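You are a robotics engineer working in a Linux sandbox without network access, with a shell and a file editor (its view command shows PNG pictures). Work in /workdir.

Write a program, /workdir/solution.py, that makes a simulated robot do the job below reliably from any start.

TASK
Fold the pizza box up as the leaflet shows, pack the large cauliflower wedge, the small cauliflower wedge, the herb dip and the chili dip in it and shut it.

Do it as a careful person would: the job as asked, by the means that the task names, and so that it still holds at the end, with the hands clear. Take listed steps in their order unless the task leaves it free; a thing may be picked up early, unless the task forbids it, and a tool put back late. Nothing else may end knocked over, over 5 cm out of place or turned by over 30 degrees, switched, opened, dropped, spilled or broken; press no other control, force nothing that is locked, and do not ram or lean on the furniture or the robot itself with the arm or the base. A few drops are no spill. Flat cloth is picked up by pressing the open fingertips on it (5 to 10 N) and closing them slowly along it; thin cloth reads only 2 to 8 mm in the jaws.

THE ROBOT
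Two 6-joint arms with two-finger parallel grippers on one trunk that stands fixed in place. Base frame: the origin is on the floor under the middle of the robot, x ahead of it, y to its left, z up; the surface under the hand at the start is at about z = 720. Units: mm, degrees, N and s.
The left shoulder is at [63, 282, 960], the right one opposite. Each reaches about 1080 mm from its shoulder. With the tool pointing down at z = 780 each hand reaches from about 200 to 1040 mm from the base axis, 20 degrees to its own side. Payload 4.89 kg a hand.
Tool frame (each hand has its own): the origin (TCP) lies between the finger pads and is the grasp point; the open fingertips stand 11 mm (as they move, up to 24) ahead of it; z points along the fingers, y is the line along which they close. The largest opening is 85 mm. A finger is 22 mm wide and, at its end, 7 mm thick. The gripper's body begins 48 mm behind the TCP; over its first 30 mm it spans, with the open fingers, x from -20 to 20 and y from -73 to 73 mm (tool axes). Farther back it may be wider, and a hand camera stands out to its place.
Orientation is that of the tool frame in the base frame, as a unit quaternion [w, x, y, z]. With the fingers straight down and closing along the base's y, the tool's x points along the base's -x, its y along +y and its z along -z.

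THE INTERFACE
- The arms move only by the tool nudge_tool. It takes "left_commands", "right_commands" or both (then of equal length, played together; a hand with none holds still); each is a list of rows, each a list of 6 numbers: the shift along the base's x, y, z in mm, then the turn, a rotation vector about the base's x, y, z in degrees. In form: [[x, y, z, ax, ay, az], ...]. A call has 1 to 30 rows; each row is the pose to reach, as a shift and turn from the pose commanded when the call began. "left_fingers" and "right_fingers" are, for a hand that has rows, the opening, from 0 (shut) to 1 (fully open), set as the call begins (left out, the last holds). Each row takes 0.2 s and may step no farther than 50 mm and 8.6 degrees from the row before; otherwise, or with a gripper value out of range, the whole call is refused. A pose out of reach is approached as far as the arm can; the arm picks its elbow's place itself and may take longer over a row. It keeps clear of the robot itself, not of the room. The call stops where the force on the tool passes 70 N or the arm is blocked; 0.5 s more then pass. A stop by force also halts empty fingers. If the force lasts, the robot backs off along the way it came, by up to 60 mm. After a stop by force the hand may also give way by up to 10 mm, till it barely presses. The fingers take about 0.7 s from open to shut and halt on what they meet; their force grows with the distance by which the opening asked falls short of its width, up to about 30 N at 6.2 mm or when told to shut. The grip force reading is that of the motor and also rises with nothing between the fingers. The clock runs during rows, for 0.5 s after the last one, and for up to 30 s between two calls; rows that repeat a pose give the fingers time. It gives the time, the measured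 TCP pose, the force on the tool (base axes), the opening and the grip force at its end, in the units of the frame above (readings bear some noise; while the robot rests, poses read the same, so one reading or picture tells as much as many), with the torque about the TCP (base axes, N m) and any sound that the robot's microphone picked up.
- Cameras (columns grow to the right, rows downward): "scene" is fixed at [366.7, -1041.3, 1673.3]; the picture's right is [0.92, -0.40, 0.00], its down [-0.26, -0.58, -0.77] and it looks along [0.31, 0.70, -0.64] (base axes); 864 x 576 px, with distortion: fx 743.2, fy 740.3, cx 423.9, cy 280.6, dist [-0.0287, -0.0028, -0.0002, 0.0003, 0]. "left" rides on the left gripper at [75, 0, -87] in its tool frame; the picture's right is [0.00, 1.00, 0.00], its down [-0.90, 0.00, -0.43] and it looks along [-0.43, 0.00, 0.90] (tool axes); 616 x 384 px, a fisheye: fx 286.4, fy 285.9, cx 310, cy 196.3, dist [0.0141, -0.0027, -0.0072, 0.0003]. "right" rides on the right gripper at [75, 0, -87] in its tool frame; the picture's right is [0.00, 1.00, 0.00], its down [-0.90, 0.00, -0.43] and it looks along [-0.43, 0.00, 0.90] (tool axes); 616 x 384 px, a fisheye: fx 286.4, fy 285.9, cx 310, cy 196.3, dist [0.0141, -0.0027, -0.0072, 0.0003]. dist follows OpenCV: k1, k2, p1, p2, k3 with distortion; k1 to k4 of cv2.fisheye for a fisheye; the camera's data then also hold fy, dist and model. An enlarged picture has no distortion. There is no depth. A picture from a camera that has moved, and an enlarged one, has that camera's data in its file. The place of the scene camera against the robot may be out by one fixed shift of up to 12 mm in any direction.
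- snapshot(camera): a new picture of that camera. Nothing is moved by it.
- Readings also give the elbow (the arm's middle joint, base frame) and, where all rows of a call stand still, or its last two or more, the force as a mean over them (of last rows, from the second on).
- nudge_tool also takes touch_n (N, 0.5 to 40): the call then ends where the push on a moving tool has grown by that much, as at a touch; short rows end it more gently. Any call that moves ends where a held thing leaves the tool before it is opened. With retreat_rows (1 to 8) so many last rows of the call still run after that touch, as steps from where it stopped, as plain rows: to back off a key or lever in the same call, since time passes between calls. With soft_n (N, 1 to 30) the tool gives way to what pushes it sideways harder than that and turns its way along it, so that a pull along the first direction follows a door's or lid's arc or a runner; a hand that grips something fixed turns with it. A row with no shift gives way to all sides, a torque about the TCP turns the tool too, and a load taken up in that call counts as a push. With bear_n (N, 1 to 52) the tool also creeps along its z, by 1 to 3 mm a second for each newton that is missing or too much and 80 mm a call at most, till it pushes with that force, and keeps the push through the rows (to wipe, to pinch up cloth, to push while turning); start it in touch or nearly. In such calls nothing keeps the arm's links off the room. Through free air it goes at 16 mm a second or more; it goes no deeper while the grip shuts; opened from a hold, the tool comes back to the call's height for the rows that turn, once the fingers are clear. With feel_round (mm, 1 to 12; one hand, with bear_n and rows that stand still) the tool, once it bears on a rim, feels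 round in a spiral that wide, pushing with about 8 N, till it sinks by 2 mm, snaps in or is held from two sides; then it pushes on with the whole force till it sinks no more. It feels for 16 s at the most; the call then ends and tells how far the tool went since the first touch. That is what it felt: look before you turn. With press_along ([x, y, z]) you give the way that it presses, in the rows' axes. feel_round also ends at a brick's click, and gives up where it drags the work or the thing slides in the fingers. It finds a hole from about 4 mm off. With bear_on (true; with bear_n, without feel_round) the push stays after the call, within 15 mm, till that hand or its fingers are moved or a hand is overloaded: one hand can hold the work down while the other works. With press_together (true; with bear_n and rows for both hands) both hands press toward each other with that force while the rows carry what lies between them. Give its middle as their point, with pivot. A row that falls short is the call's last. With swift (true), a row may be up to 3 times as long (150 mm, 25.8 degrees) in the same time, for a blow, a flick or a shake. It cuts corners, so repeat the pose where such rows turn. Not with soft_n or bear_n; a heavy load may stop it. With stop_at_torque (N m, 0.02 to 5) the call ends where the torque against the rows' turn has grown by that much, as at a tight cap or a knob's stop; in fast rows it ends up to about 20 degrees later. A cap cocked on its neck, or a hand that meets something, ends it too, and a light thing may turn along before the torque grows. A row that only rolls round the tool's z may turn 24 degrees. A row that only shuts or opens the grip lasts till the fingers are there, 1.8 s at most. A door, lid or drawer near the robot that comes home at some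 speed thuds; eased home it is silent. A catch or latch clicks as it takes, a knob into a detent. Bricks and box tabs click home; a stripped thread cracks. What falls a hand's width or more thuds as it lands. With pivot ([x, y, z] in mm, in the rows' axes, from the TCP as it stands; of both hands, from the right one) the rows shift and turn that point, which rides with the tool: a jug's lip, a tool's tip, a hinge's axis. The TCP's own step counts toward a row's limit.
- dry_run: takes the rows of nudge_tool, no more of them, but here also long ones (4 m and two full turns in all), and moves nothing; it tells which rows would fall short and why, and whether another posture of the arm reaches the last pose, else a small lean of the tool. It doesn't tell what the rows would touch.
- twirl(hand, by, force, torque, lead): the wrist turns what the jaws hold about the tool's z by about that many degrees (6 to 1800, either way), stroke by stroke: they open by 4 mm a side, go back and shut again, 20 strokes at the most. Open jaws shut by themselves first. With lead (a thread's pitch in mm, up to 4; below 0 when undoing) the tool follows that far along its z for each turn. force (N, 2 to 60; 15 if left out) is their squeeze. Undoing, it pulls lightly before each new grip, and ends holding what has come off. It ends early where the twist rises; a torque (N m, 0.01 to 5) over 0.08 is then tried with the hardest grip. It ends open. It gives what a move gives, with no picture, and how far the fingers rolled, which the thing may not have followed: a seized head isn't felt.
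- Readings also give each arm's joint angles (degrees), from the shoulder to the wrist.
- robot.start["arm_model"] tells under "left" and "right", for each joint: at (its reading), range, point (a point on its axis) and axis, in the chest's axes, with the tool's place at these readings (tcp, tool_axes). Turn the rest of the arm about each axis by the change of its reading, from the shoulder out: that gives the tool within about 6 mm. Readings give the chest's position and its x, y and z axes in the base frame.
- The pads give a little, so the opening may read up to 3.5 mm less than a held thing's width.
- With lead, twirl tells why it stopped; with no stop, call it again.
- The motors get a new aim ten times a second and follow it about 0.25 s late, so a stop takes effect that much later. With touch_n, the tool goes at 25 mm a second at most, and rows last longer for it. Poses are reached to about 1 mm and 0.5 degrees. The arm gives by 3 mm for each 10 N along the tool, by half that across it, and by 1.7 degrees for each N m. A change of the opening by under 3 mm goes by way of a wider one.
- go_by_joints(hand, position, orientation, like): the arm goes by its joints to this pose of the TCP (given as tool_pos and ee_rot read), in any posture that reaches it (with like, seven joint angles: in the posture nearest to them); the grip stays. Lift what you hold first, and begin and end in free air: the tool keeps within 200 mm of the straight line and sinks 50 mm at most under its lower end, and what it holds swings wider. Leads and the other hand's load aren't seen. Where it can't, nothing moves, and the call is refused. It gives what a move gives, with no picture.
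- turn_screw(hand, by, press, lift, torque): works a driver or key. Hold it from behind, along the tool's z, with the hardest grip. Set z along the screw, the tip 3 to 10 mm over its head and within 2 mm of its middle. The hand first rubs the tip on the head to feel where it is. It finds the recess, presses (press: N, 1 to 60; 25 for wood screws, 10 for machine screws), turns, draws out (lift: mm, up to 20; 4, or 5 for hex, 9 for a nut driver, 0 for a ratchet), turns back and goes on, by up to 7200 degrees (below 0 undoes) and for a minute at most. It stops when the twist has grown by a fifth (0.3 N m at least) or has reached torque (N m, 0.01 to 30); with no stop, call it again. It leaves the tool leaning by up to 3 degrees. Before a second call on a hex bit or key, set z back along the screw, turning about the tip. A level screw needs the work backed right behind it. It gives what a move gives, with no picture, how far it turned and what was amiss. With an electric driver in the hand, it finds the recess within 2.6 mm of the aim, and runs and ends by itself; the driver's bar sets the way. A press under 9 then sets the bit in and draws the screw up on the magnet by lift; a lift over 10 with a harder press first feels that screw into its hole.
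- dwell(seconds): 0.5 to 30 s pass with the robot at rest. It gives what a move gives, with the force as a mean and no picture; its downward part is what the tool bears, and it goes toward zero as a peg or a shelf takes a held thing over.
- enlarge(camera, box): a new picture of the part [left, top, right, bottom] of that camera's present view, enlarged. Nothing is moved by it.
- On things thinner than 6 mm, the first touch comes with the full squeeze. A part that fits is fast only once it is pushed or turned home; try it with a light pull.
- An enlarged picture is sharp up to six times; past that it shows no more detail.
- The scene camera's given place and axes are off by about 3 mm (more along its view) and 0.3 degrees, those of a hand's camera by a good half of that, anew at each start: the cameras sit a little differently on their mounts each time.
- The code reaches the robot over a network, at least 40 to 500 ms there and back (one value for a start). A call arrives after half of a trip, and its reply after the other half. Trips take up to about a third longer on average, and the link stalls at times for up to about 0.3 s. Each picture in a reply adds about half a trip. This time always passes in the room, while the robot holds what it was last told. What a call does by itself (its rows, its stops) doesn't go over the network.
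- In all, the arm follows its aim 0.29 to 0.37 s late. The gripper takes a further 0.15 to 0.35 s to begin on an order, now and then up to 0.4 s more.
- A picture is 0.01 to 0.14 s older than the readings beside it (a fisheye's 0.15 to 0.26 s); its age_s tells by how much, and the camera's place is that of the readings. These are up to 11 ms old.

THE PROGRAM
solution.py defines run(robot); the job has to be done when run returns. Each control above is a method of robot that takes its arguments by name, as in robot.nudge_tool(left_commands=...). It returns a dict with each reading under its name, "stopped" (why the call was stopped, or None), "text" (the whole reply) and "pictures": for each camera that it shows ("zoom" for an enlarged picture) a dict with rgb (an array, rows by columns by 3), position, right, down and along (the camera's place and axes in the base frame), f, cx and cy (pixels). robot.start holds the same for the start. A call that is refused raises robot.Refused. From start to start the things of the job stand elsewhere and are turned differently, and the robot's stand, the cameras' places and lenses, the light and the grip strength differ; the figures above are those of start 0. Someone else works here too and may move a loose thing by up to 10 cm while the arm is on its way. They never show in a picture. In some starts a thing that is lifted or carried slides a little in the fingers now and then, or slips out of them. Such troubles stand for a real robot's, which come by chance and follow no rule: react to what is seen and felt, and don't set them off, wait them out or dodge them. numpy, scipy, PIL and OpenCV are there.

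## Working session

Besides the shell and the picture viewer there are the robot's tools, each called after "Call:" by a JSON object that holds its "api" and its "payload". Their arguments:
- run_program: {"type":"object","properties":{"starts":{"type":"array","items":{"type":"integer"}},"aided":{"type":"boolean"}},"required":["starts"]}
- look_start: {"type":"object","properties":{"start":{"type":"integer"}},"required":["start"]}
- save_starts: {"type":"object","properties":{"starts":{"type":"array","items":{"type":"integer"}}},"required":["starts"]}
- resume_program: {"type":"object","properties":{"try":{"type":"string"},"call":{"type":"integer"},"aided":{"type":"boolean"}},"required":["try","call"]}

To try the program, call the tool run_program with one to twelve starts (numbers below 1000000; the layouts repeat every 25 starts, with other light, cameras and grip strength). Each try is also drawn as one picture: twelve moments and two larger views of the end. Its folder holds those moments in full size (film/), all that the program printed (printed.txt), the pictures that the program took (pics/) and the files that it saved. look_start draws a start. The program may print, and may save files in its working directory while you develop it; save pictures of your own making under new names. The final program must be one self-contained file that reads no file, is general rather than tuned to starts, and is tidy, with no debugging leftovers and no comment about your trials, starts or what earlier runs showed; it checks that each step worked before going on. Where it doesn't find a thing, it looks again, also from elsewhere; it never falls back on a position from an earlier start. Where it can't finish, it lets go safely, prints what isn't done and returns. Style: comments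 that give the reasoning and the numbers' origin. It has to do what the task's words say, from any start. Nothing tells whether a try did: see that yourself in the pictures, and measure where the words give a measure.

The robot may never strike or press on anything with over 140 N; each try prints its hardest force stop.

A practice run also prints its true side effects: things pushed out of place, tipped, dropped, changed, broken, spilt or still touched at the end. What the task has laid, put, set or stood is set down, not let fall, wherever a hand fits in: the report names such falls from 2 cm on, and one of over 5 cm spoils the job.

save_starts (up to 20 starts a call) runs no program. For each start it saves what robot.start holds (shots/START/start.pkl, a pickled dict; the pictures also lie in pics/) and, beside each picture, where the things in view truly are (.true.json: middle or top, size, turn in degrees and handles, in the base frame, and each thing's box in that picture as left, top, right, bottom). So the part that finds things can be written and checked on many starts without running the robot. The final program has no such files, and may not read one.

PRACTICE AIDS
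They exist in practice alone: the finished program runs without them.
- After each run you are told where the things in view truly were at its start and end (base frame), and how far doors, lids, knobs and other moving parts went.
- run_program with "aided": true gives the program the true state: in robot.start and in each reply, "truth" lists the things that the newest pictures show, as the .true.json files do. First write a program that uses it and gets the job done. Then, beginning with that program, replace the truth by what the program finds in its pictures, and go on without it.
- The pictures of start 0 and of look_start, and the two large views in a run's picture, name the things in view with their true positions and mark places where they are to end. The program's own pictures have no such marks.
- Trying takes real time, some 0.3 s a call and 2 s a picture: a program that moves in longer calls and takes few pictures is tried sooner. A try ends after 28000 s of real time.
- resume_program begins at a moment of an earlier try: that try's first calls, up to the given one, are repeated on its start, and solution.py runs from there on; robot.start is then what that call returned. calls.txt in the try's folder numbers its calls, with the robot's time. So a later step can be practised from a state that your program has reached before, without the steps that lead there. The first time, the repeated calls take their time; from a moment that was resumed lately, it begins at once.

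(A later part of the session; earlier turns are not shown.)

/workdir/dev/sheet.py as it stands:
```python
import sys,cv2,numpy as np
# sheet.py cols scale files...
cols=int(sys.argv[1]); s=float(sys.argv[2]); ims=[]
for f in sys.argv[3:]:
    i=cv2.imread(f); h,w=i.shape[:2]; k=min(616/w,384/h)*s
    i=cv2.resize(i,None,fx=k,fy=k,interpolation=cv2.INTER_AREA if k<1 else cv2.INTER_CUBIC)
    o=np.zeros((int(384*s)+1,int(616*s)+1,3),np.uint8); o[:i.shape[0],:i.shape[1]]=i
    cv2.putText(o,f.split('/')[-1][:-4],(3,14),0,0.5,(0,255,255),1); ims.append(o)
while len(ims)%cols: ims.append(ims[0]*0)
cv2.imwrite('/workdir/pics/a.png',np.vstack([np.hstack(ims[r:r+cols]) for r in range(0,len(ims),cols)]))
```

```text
truly, at the start (base frame, mm): pizza box middle [728.0, -89.0, 721.0], turned 177.0 degrees; large cauliflower wedge middle [822.0, 236.0, 734.0], turned -94.0 degrees; pizza box inside top [728.0, -91.0, 723.0], turned 177.0 degrees; small cauliflower wedge middle [910.0, 229.0, 734.0], turned 86.0 degrees; herb dip middle [730.0, 283.0, 734.0], turned -94.0 degrees; chili dip middle [725.0, 201.0, 734.0], turned -94.0 degrees; pizza box back wall middle [722.0, -223.0, 721.0], turned to -0.0 degrees (shut 90.0, open 0.0); pizza box lid middle [716.0, -352.0, 721.0], turned to 0.0 degrees (shut 90.0, open 0.0); pizza box right back ear middle [593.0, -215.0, 721.0], turned to 0.0 degrees (shut 90.0, open 0.0); pizza box right lid wing middle [597.0, -350.0, 721.0], turned to 0.0 degrees (shut 90.0, open 0.0); pizza box left back ear middle [851.0, -228.0, 721.0], turned to 0.0 degrees (shut 90.0, open 0.0); pizza box left lid wing middle [834.0, -361.0, 721.0], turned to 0.0 degrees (shut 90.0, open 0.0); small sheet pan middle [817.0, 236.0, 725.0], turned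 -94.0 degrees; pizza box right side middle [599.0, -83.0, 721.0], turned to -0.0 degrees (shut 90.0, open 0.0); pizza box lid flap middle [710.0, -476.0, 721.0], turned to 0.0 degrees (shut 90.0, open 0.0); pizza box left side middle [857.0, -95.0, 721.0], turned to 0.0 degrees (shut 90.0, open 0.0)
truly, at the end (base frame, mm): pizza box middle [701.0, -122.0, 721.0], turned 180.0 degrees; large cauliflower wedge middle [822.0, 236.0, 734.0], turned -94.0 degrees; pizza box inside top [701.0, -124.0, 723.0], turned 180.0 degrees; small cauliflower wedge middle [910.0, 229.0, 734.0], turned 86.0 degrees; herb dip middle [730.0, 283.0, 734.0], turned -94.0 degrees; chili dip middle [725.0, 201.0, 734.0], turned -94.0 degrees; small sheet pan middle [817.0, 236.0, 725.0], turned -94.0 degrees; pizza box lid flap middle [700.0, -497.0, 747.0], turned to 61.2 degrees (shut 90.0, open 0.0); pizza box left lid wing middle [795.0, -389.0, 746.0], turned to 96.3 degrees (shut 90.0, open 0.0); pizza box lid middle [701.0, -385.0, 724.0], turned to 1.5 degrees (shut 90.0, open 0.0); pizza box right lid wing middle [605.0, -388.0, 746.0], turned to 94.1 degrees (shut 90.0, open 0.0); pizza box left front ear middle [773.0, -19.0, 749.0], turned to 89.6 degrees (shut 90.0, open 0.0); pizza box wall top middle [701.0, -19.0, 776.0], turned to 94.3 degrees (shut 90.0, open 0.0); pizza box front wall middle [701.0, -15.0, 749.0], turned to 89.5 degrees (shut 90.0, open 0.0); pizza box left back ear middle [773.0, -228.0, 749.0], turned to 84.9 degrees (shut 90.0, open 0.0); pizza box back wall middle [701.0, -256.0, 721.0], turned to -0.0 degrees (shut 90.0, open 0.0)
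truly, parts that move: pizza box back wall turns from 90 (shut) to 0 (open) degrees: -0 at the start, -1.1 to 87.2 on the way, -0 at the end; pizza box lid turns from 90 (shut) to 0 (open) degrees: 0 at the start, -0.2 to 24.6 on the way, 1.5 at the end; pizza box right back ear turns from 90 (shut) to 0 (open) degrees: 0 at the start, -27.4 to 146 on the way, 86 at the end; pizza box right lid wing turns from 90 (shut) to 0 (open) degrees: 0 at the start, 0 to 158.5 on the way, 94.1 at the end; pizza box left back ear turns from 90 (shut) to 0 (open) degrees: 0 at the start, -32 to 144.4 on the way, 84.9 at the end; pizza box left lid wing turns from 90 (shut) to 0 (open) degrees: 0 at the start, 0 to 162.5 on the way, 96.3 at the end; pizza box right side turns from 90 (shut) to 0 (open) degrees: -0 at the start, -0 to 146.2 on the way, 89.7 at the end; pizza box lid flap turns from 90 (shut) to 0 (open) degrees: 0 at the start, 0 to 105.9 on the way, 61.2 at the end
Could not pack the large cauliflower wedge: it has been moved.
Could not pack the large cauliflower wedge: it has been moved.
Could not pack the large cauliflower wedge: it has been moved.
Could not pack the large cauliflower wedge: it has been moved.
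Could not pack the large cauliflower wedge: it has been moved.
Could not pack the large cauliflower wedge: it has been moved.
Not done: pack the large cauliflower wedge; pack the small cauliflower wedge; pack the herb dip; pack the chili dip; shut the box.

start 104: the program ran to its end; ended at 850 s after 366 calls; force stops 0; side effects: none; picture: runs/070_start104/film.png
truly, at the start (base frame, mm): pizza box middle [739.0, -22.0, 721.0], turned -175.0 degrees; large cauliflower wedge middle [879.0, 301.0, 734.0], turned 70.0 degrees; pizza box inside top [739.0, -24.0, 723.0], turned -175.0 degrees; small cauliflower wedge middle [797.0, 332.0, 734.0], turned -110.0 degrees; herb dip middle [955.0, 231.0, 734.0], turned 70.0 degrees; chili dip middle [983.0, 309.0, 734.0], turned 70.0 degrees; door lever middle [489.0, 672.0, 1021.0], turned to -0.0 degrees (shut 0.0, open 40.0); pizza box right back ear middle [622.0, -166.0, 721.0], turned to 0.0 degrees (shut 90.0, open 0.0); pizza box right side middle [610.0, -34.0, 721.0], turned to 0.0 degrees (shut 90.0, open 0.0); pizza box back wall middle [751.0, -156.0, 721.0], turned to -0.0 degrees (shut 90.0, open 0.0); pizza box right lid wing middle [645.0, -299.0, 721.0], turned to 0.0 degrees (shut 90.0, open 0.0); pizza box right front ear middle [598.0, 98.0, 721.0], turned to -0.0 degrees (shut 90.0, open 0.0); pizza box lid middle [763.0, -285.0, 721.0], turned to 0.0 degrees (shut 90.0, open 0.0); pizza box front wall middle [726.0, 111.0, 721.0], turned to -0.0 degrees (shut 90.0, open 0.0); pizza box left back ear middle [879.0, -143.0, 721.0], turned to 0.0 degrees (shut 90.0, open 0.0); pizza box left side middle [867.0, -11.0, 721.0], turned to 0.0 degrees (shut 90.0, open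 0.0)
truly, at the end (base frame, mm): pizza box inside top [707.0, -75.0, 723.0], turned 180.0 degrees; pizza box wall top middle [707.0, 30.0, 776.0], turned to 93.3 degrees (shut 90.0, open 0.0); pizza box lid flap middle [707.0, 22.0, 752.0], turned to 87.1 degrees (shut 90.0, open 0.0); pizza box front wall middle [707.0, 34.0, 749.0], turned to 89.5 degrees (shut 90.0, open 0.0); pizza box inner wall middle [707.0, 26.0, 749.0], turned to 85.9 degrees (shut 90.0, open 0.0); pizza box back wall middle [707.0, -181.0, 749.0], turned to 87.7 degrees (shut 90.0, open 0.0); pizza box lid middle [707.0, -80.0, 776.0], turned to 92.7 degrees (shut 90.0, open 0.0); pizza box left lid wing middle [802.0, -77.0, 754.0], turned to 94.0 degrees (shut 90.0, open 0.0); pizza box left side middle [809.0, -74.0, 749.0], turned to 89.6 degrees (shut 90.0, open 0.0); pizza box right lid wing middle [611.0, -76.0, 754.0], turned to 93.9 degrees (shut 90.0, open 0.0); pizza box right side middle [605.0, -73.0, 749.0], turned to 89.6 degrees (shut 90.0, open 0.0); small sheet pan middle [884.0, 300.0, 725.0], turned 70.0 degrees; pizza box leaflet middle [1106.0, -167.0, 853.0], turned -78.0 degrees
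truly, parts that move: door lever turns from 0 (shut) to 40 (open) degrees: -0 at the start, -0 to -0 on the way, -0 at the end; pizza box right back ear turns from 90 (shut) to 0 (open) degrees: 0 at the start, -27.9 to 146.2 on the way, 89.5 at the end; pizza box right side turns from 90 (shut) to 0 (open) degrees: 0 at the start, 0 to 146.8 on the way, 89.6 at the end; pizza box back wall turns from 90 (shut) to 0 (open) degrees: -0 at the start, -1.9 to 90.5 on the way, 87.7 at the end; pizza box right lid wing turns from 90 (shut) to 0 (open) degrees: 0 at the start, 0 to 159.2 on the way, 93.9 at the end; pizza box right front ear turns from 90 (shut) to 0 (open) degrees: -0 at the start, -27.9 to 149.9 on the way, 89.6 at the end; pizza box lid turns from 90 (shut) to 0 (open) degrees: 0 at the start, -0.2 to 92.7 on the way, 92.7 at the end; pizza box front wall turns from 90 (shut) to 0 (open) degrees: -0 at the start, -0 to 90.5 on the way, 89.5 at the end
The box is folded, packed and shut.

start 105: the program ran to its end; ended at 879 s after 369 calls; force stops 0; side effects: none; picture: runs/070_start105/film.png
truly, at the start (base frame, mm): pizza box middle [741.0, -101.0, 721.0], turned -176.0 degrees; large cauliflower wedge middle [821.0, 223.0, 734.0], turned -95.0 degrees; pizza box inside top [741.0, -103.0, 723.0], turned -176.0 degrees; small cauliflower wedge middle [909.0, 215.0, 734.0], turned 85.0 degrees; herb dip middle [730.0, 271.0, 734.0], turned -95.0 degrees; chili dip middle [723.0, 189.0, 734.0], turned -95.0 degrees; door lever middle [489.0, 622.0, 1021.0], turned to -0.0 degrees (shut 0.0, open 40.0); pizza box right back ear middle [621.0, -242.0, 721.0], turned to 0.0 degrees (shut 90.0, open 0.0); pizza box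 right side middle [612.0, -109.0, 721.0], turned to 0.0 degrees (shut 90.0, open 0.0); pizza box right lid wing middle [639.0, -375.0, 721.0], turned to 0.0 degrees (shut 90.0, open 0.0); pizza box back wall middle [750.0, -235.0, 721.0], turned to -0.0 degrees (shut 90.0, open 0.0); pizza box right front ear middle [604.0, 23.0, 721.0], turned to -0.0 degrees (shut 90.0, open 0.0); door middle [200.0, 622.0, 999.0], turned to 0.0 degrees (shut 0.0, open 100.0); pizza box lid middle [758.0, -364.0, 721.0], turned to 0.0 degrees (shut 90.0, open 0.0); pizza box inner wall middle [729.0, 94.0, 721.0], turned to 0.0 degrees (shut 90.0, open 0.0); pizza box front wall middle [733.0, 33.0, 721.0], turned to -0.0 degrees (shut 90.0, open 0.0)
truly, at the end (base frame, mm): pizza box middle [707.0, -133.0, 721.0], turned -180.0 degrees; pizza box wall top middle [707.0, -29.0, 776.0], turned to 94.4 degrees (shut 90.0, open 0.0); pizza box lid flap middle [707.0, -38.0, 752.0], turned to 87.1 degrees (shut 90.0, open 0.0); pizza box front wall middle [707.0, -26.0, 749.0], turned to 89.5 degrees (shut 90.0, open 0.0); pizza box inner wall middle [707.0, -33.0, 749.0], turned to 84.9 degrees (shut 90.0, open 0.0); pizza box back wall middle [708.0, -240.0, 749.0], turned to 87.7 degrees (shut 90.0, open 0.0); pizza box lid middle [707.0, -140.0, 776.0], turned to 92.6 degrees (shut 90.0, open 0.0); pizza box left lid wing middle [803.0, -136.0, 754.0], turned to 94.5 degrees (shut 90.0, open 0.0); pizza box left side middle [809.0, -132.0, 749.0], turned to 89.7 degrees (shut 90.0, open 0.0); pizza box right lid wing middle [611.0, -137.0, 754.0], turned to 92.9 degrees (shut 90.0, open 0.0); pizza box right side middle [606.0, -133.0, 749.0], turned to 89.7 degrees (shut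 90.0, open 0.0); small sheet pan middle [816.0, 223.0, 725.0], turned -95.0 degrees; pizza box leaflet middle [1088.0, -280.0, 853.0], turned -100.0 degrees
truly, parts that move: door lever turns from 0 (shut) to 40 (open) degrees: -0 at the start, -0 to -0 on the way, -0 at the end; pizza box right back ear turns from 90 (shut) to 0 (open) degrees: 0 at the start, -27.5 to 145.6 on the way, 89.5 at the end; pizza box right side turns from 90 (shut) to 0 (open) degrees: 0 at the start, 0 to 146.2 on the way, 89.7 at the end; pizza box right lid wing turns from 90 (shut) to 0 (open) degrees: 0 at the start, 0 to 157.3 on the way, 92.9 at the end; pizza box back wall turns from 90 (shut) to 0 (open) degrees: -0 at the start, -1.2 to 90.5 on the way, 87.7 at the end; pizza box right front ear turns from 90 (shut) to 0 (open) degrees: -0 at the start, -27.5 to 149 on the way, 89.6 at the end; door turns from 0 (shut) to 100 (open) degrees: 0 at the start, 0 to 0 on the way, 0 at the end; pizza box lid turns from 90 (shut) to 0 (open) degrees: 0 at the start, -0.2 to 92.6 on the way, 92.6 at the end
Could not pack the herb dip: it has been moved.
The box is folded, packed and shut.

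start 106: the program ran to its end; ended at 749 s after 351 calls; force stops 0; side effects: none; picture: runs/070_start106/film.png
truly, at the start (base frame, mm): pizza box middle [736.0, -89.0, 721.0], turned 173.0 degrees; large cauliflower wedge middle [830.0, 229.0, 734.0], turned -89.0 degrees; pizza box inside top [736.0, -91.0, 723.0], turned 173.0 degrees; small cauliflower wedge middle [918.0, 229.0, 734.0], turned 91.0 degrees; herb dip middle [734.0, 267.0, 734.0], turned -89.0 degrees; chili dip middle [736.0, 185.0, 734.0], turned -89.0 degrees; pizza box right side middle [607.0, -74.0, 721.0], turned to -0.0 degrees (shut 90.0, open 0.0); pizza box right back ear middle [592.0, -206.0, 721.0], turned to 0.0 degrees (shut 90.0, open 0.0); pizza box right front ear middle [623.0, 57.0, 721.0], turned to -0.0 degrees (shut 90.0, open 0.0); pizza box back wall middle [720.0, -223.0, 721.0], turned to -0.0 degrees (shut 90.0, open 0.0); pizza box right lid wing middle [586.0, -341.0, 721.0], turned to 0.0 degrees (shut 90.0, open 0.0); pizza box front wall middle [751.0, 44.0, 721.0], turned to -0.0 degrees (shut 90.0, open 0.0); pizza box wall top middle [755.0, 75.0, 721.0], turned to -0.0 degrees (shut 90.0, open 0.0); small sheet pan middle [825.0, 228.0, 725.0], turned -89.0 degrees; pizza box lid middle [705.0, -351.0, 721.0], turned to 0.0 degrees (shut 90.0, open 0.0); pizza box inner wall middle [759.0, 105.0, 721.0], turned to 0.0 degrees (shut 90.0, open 0.0)
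truly, at the end (base frame, mm): pizza box middle [703.0, -121.0, 721.0], turned 179.0 degrees; pizza box wall top middle [705.0, -18.0, 776.0], turned to 94.4 degrees (shut 90.0, open 0.0); pizza box lid flap middle [705.0, -26.0, 753.0], turned to 87.3 degrees (shut 90.0, open 0.0); pizza box front wall middle [705.0, -14.0, 749.0], turned to 89.5 degrees (shut 90.0, open 0.0); pizza box inner wall middle [705.0, -22.0, 749.0], turned to 84.8 degrees (shut 90.0, open 0.0); pizza box back wall middle [702.0, -229.0, 749.0], turned to 87.7 degrees (shut 90.0, open 0.0); pizza box lid middle [703.0, -128.0, 776.0], turned to 92.5 degrees (shut 90.0, open 0.0); pizza box right front ear middle [633.0, -17.0, 749.0], turned to 89.6 degrees (shut 90.0, open 0.0); pizza box left side middle [805.0, -123.0, 749.0], turned to 89.7 degrees (shut 90.0, open 0.0); pizza box right lid wing middle [608.0, -124.0, 754.0], turned to 93.3 degrees (shut 90.0, open 0.0); pizza box right side middle [602.0, -120.0, 749.0], turned to 89.7 degrees (shut 90.0, open 0.0); small sheet pan middle [825.0, 228.0, 725.0], turned -89.0 degrees; pizza box leaflet middle [1114.0, -197.0, 853.0], turned -93.0 degrees
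truly, parts that move: pizza box right side turns from 90 (shut) to 0 (open) degrees: -0 at the start, -0 to 146.6 on the way, 89.7 at the end; pizza box right back ear turns from 90 (shut) to 0 (open) degrees: 0 at the start, -27.9 to 145.5 on the way, 89.5 at the end; pizza box right front ear turns from 90 (shut) to 0 (open) degrees: -0 at the start, -27.9 to 147.2 on the way, 89.6 at the end; pizza box back wall turns from 90 (shut) to 0 (open) degrees: -0 at the start, -1.5 to 90.5 on the way, 87.7 at the end; pizza box right lid wing turns from 90 (shut) to 0 (open) degrees: 0 at the start, 0 to 158.7 on the way, 93.3 at the end; pizza box front wall turns from 90 (shut) to 0 (open) degrees: -0 at the start, -0.1 to 90.5 on the way, 89.5 at the end; pizza box wall top turns from 90 (shut) to 0 (open) degrees: -0 at the start, -0 to 97.4 on the way, 94.4 at the end; pizza box lid turns from 90 (shut) to 0 (open) degrees: 0 at the start, -0.2 to 92.5 on the way, 92.5 at the end
The box is folded, packed and shut.

start 107: the program ran to its end; ended at 813 s after 357 calls; force stops 0; side effects: none; picture: runs/070_start107/film.png
truly, at the start (base frame, mm): pizza box middle [800.0, -81.0, 721.0], turned 164.0 degrees; large cauliflower wedge middle [888.0, 281.0, 734.0], turned -76.0 degrees; pizza box inside top [799.0, -83.0, 723.0], turned 164.0 degrees; small cauliflower wedge middle [974.0, 300.0, 734.0], turned 104.0 degrees; herb dip middle [786.0, 297.0, 734.0], turned -76.0 degrees; chili dip middle [805.0, 217.0, 734.0], turned -76.0 degrees; door lever middle [539.0, 622.0, 1021.0], turned to -0.0 degrees (shut 0.0, open 40.0); pizza box right back ear middle [640.0, -175.0, 721.0], turned to 0.0 degrees (shut 90.0, open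 0.0); pizza box right side middle [675.0, -47.0, 721.0], turned to 0.0 degrees (shut 90.0, open 0.0); pizza box right lid wing middle [613.0, -307.0, 721.0], turned to 0.0 degrees (shut 90.0, open 0.0); pizza box back wall middle [764.0, -211.0, 721.0], turned to -0.0 degrees (shut 90.0, open 0.0); door middle [250.0, 622.0, 999.0], turned to 0.0 degrees (shut 0.0, open 100.0); pizza box lid middle [729.0, -335.0, 721.0], turned to 0.0 degrees (shut 90.0, open 0.0); pizza box right front ear middle [711.0, 81.0, 721.0], turned to -0.0 degrees (shut 90.0, open 0.0); pizza box left back ear middle [888.0, -244.0, 721.0], turned to 0.0 degrees (shut 90.0, open 0.0); pizza box front wall middle [836.0, 48.0, 721.0], turned to -0.0 degrees (shut 90.0, open 0.0)
truly, at the end (base frame, mm): pizza box wall top middle [729.0, -1.0, 776.0], turned to 94.4 degrees (shut 90.0, open 0.0); pizza box lid flap middle [729.0, -9.0, 751.0], turned to 86.9 degrees (shut 90.0, open 0.0); pizza box front wall middle [729.0, 2.0, 749.0], turned to 89.5 degrees (shut 90.0, open 0.0); pizza box inner wall middle [729.0, -5.0, 749.0], turned to 84.9 degrees (shut 90.0, open 0.0); pizza box back wall middle [726.0, -212.0, 749.0], turned to 87.8 degrees (shut 90.0, open 0.0); pizza box lid middle [728.0, -111.0, 775.0], turned to 92.9 degrees (shut 90.0, open 0.0); pizza box left lid wing middle [823.0, -109.0, 753.0], turned to 94.7 degrees (shut 90.0, open 0.0); pizza box left side middle [829.0, -106.0, 749.0], turned to 89.7 degrees (shut 90.0, open 0.0); pizza box right lid wing middle [631.0, -106.0, 753.0], turned to 91.5 degrees (shut 90.0, open 0.0); pizza box right side middle [626.0, -103.0, 749.0], turned to 89.7 degrees (shut 90.0, open 0.0); small sheet pan middle [883.0, 279.0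, 725.0], turned -76.0 degrees
truly, parts that move: door lever turns from 0 (shut) to 40 (open) degrees: -0 at the start, -0 to -0 on the way, -0 at the end; pizza box right back ear turns from 90 (shut) to 0 (open) degrees: 0 at the start, -27.9 to 147.3 on the way, 89.5 at the end; pizza box right side turns from 90 (shut) to 0 (open) degrees: 0 at the start, 0 to 146.9 on the way, 89.7 at the end; pizza box right lid wing turns from 90 (shut) to 0 (open) degrees: 0 at the start, 0 to 155.6 on the way, 91.5 at the end; pizza box back wall turns from 90 (shut) to 0 (open) degrees: -0 at the start, -1.7 to 90.5 on the way, 87.8 at the end; door turns from 0 (shut) to 100 (open) degrees: 0 at the start, 0 to 0 on the way, 0 at the end; pizza box lid turns from 90 (shut) to 0 (open) degrees: 0 at the start, -0.2 to 92.9 on the way, 92.9 at the end; pizza box right front ear turns from 90 (shut) to 0 (open) degrees: -0 at the start, -27.9 to 147.6 on the way, 89.6 at the end
The box is folded, packed and shut.

start 108: the program ran to its end; ended at 796 s after 352 calls; force stops 0; side effects: none; picture: runs/070_start108/film.png
truly, at the start (base frame, mm): pizza box middle [807.0, 50.0, 721.0], turned 164.0 degrees; large cauliflower wedge middle [875.0, 363.0, 734.0], turned 87.0 degrees; pizza box inside top [807.0, 48.0, 723.0], turned 164.0 degrees; small cauliflower wedge middle [787.0, 369.0, 734.0], turned -93.0 degrees; herb dip middle [968.0, 319.0, 734.0], turned 87.0 degrees; chili dip middle [971.0, 401.0, 734.0], turned 87.0 degrees; pizza box right back ear middle [647.0, -42.0, 721.0], turned to 0.0 degrees (shut 90.0, open 0.0); pizza box right lid wing middle [620.0, -174.0, 721.0], turned to 0.0 degrees (shut 90.0, open 0.0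); pizza box right side middle [683.0, 85.0, 721.0], turned to 0.0 degrees (shut 90.0, open 0.0); pizza box back wall middle [771.0, -79.0, 721.0], turned to -0.0 degrees (shut 90.0, open 0.0); small sheet pan middle [880.0, 364.0, 725.0], turned 87.0 degrees; pizza box right front ear middle [720.0, 213.0, 721.0], turned to -0.0 degrees (shut 90.0, open 0.0); door lever middle [539.0, 722.0, 1021.0], turned to -0.0 degrees (shut 0.0, open 40.0); pizza box lid middle [735.0, -203.0, 721.0], turned to 0.0 degrees (shut 90.0, open 0.0); pizza box inner wall middle [861.0, 238.0, 721.0], turned to -0.0 degrees (shut 90.0, open 0.0); pizza box wall top middle [853.0, 209.0, 721.0], turned to -0.0 degrees (shut 90.0, open 0.0)
truly, at the end (base frame, mm): pizza box wall top middle [726.0, 27.0, 776.0], turned to 94.3 degrees (shut 90.0, open 0.0); pizza box lid flap middle [726.0, 18.0, 752.0], turned to 87.0 degrees (shut 90.0, open 0.0); pizza box front wall middle [726.0, 30.0, 749.0], turned to 89.5 degrees (shut 90.0, open 0.0); pizza box inner wall middle [726.0, 23.0, 749.0], turned to 84.9 degrees (shut 90.0, open 0.0); pizza box back wall middle [723.0, -185.0, 749.0], turned to 87.7 degrees (shut 90.0, open 0.0); pizza box lid middle [725.0, -84.0, 776.0], turned to 92.8 degrees (shut 90.0, open 0.0); pizza box left lid wing middle [820.0, -82.0, 754.0], turned to 94.7 degrees (shut 90.0, open 0.0); pizza box left side middle [826.0, -78.0, 749.0], turned to 89.7 degrees (shut 90.0, open 0.0); pizza box right lid wing middle [628.0, -79.0, 754.0], turned to 92.1 degrees (shut 90.0, open 0.0); pizza box right side middle [623.0, -76.0, 749.0], turned to 89.7 degrees (shut 90.0, open 0.0); small sheet pan middle [880.0, 364.0, 725.0], turned 87.0 degrees; pizza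 box leaflet middle [1155.0, -61.0, 853.0], turned -95.0 degrees
truly, parts that move: pizza box right back ear turns from 90 (shut) to 0 (open) degrees: 0 at the start, -27.9 to 144.4 on the way, 89.5 at the end; pizza box right lid wing turns from 90 (shut) to 0 (open) degrees: 0 at the start, 0 to 156.8 on the way, 92.1 at the end; pizza box right side turns from 90 (shut) to 0 (open) degrees: 0 at the start, 0 to 146.8 on the way, 89.7 at the end; pizza box back wall turns from 90 (shut) to 0 (open) degrees: -0 at the start, -1.9 to 90.5 on the way, 87.7 at the end; pizza box right front ear turns from 90 (shut) to 0 (open) degrees: -0 at the start, -27.9 to 148.2 on the way, 89.6 at the end; door lever turns from 0 (shut) to 40 (open) degrees: -0 at the start, -0 to -0 on the way, -0 at the end; pizza box lid turns from 90 (shut) to 0 (open) degrees: 0 at the start, -0.2 to 92.8 on the way, 92.8 at the end; pizza box inner wall turns from 90 (shut) to 0 (open) degrees: -0 at the start, -0 to 108.5 on the way, 84.9 at the end
The box is folded, packed and shut.
```

```bash
cd /workdir
ls runs/070_start103/pics/*left.png | tail -24 | xargs -n1 basename | tr '\n' ' '; python3 dev/sheet.py 3 0.8 $(ls runs/070_start103/pics/*left.png | tail -6); cp pics/a.png pics/v1.png; ls runs/070_start119/pics/*.png | head -22 | xargs -n1 basename | tr '\n' ' '; python3 dev/sheet.py 4 0.6 $(ls runs/070_start119/pics/*.png | grep -v scene | head -16); cp pics/a.png pics/v2.png
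```

```text
038_left.png 042_left.png 118_left.png 135_left.png 150_left.png 184_left.png 277_left.png 279_left.png 282_left.png 284_left.png 286_left.png 289_left.png 292_left.png 294_left.png 297_left.png 299_left.png 301_left.png 304_left.png 306_left.png 309_left.png 312_left.png 314_left.png 316_left.png 319_left.png 000_left.png 000_right.png 000_scene.png 008_right.png 010_right.png 013_right.png 019_left.png 020_right.png 031_left.png 032_right.png 035_left.png 036_right.png 038_left.png 039_right.png 047_right.png 058_right.png 081_right.png 100_right.png 112_left.png 129_left.png 144_left.png 178_left.png 
```

View /workdir/pics/v1.png

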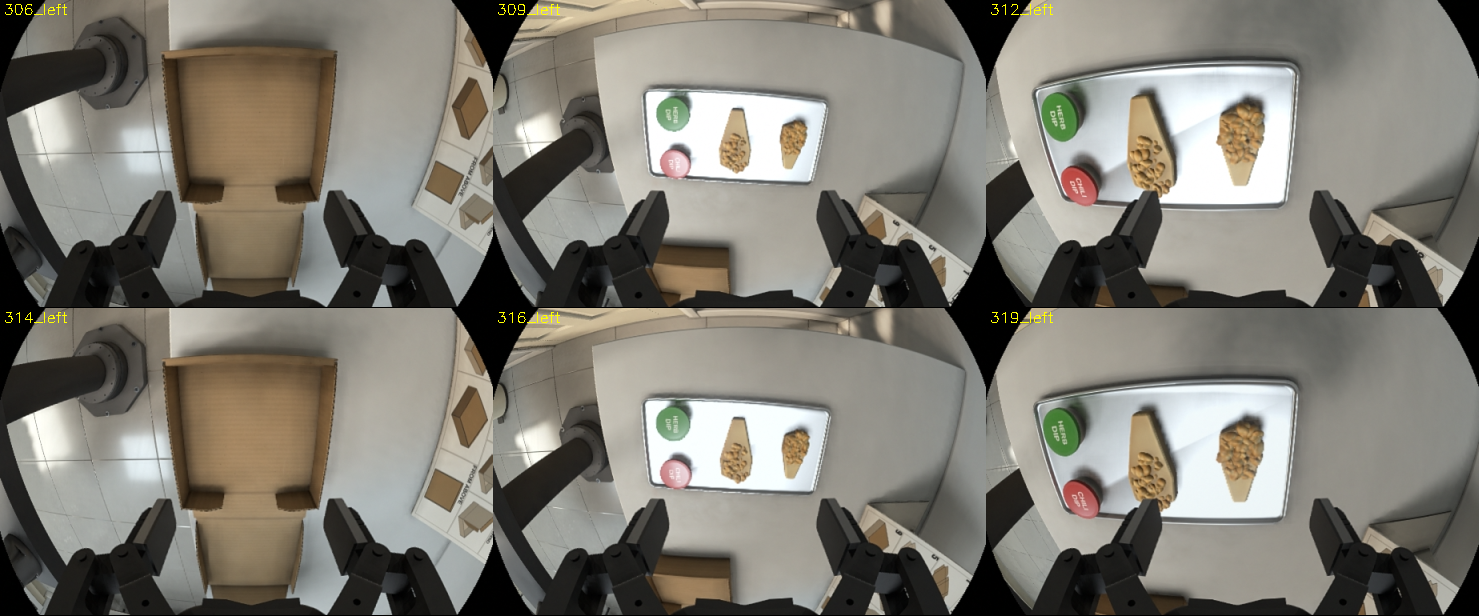

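View /workdir/pics/v2.png

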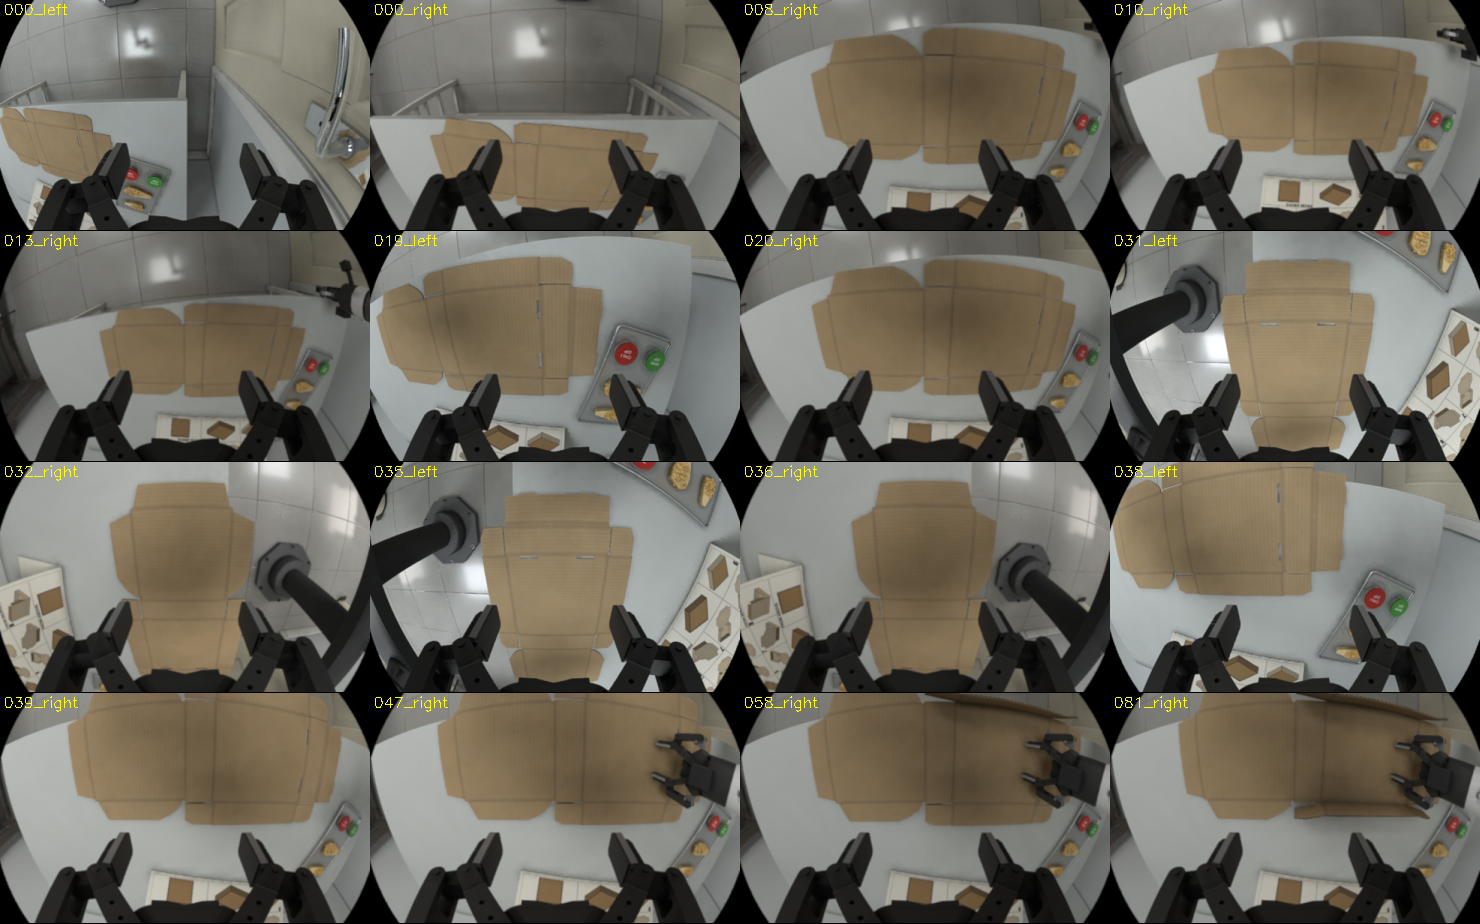

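```bash
cd /workdir; md5sum solution.py; wc -l src/*.py; ls runs | tail -30
```

```text
f70873005b0eea339bfb3ca4478b52fb  solution.py
   57 src/10_base.py
  332 src/20_vision.py
  161 src/30_arms.py
  576 src/40_job.py
  407 src/50_pack.py
 1533 total
063_start51
064_start12
064_start13
064_start14
064_start15
064_start16
064_start17
064_start18
065_start19
065_start20
065_start21
065_start22
065_start23
065_start24
066_start19
067_start19
067_start44
069_start19
070_start100
070_start101
070_start102
070_start103
070_start104
070_start105
070_start106
070_start107
070_start108
070_start113
070_start117
070_start119
```

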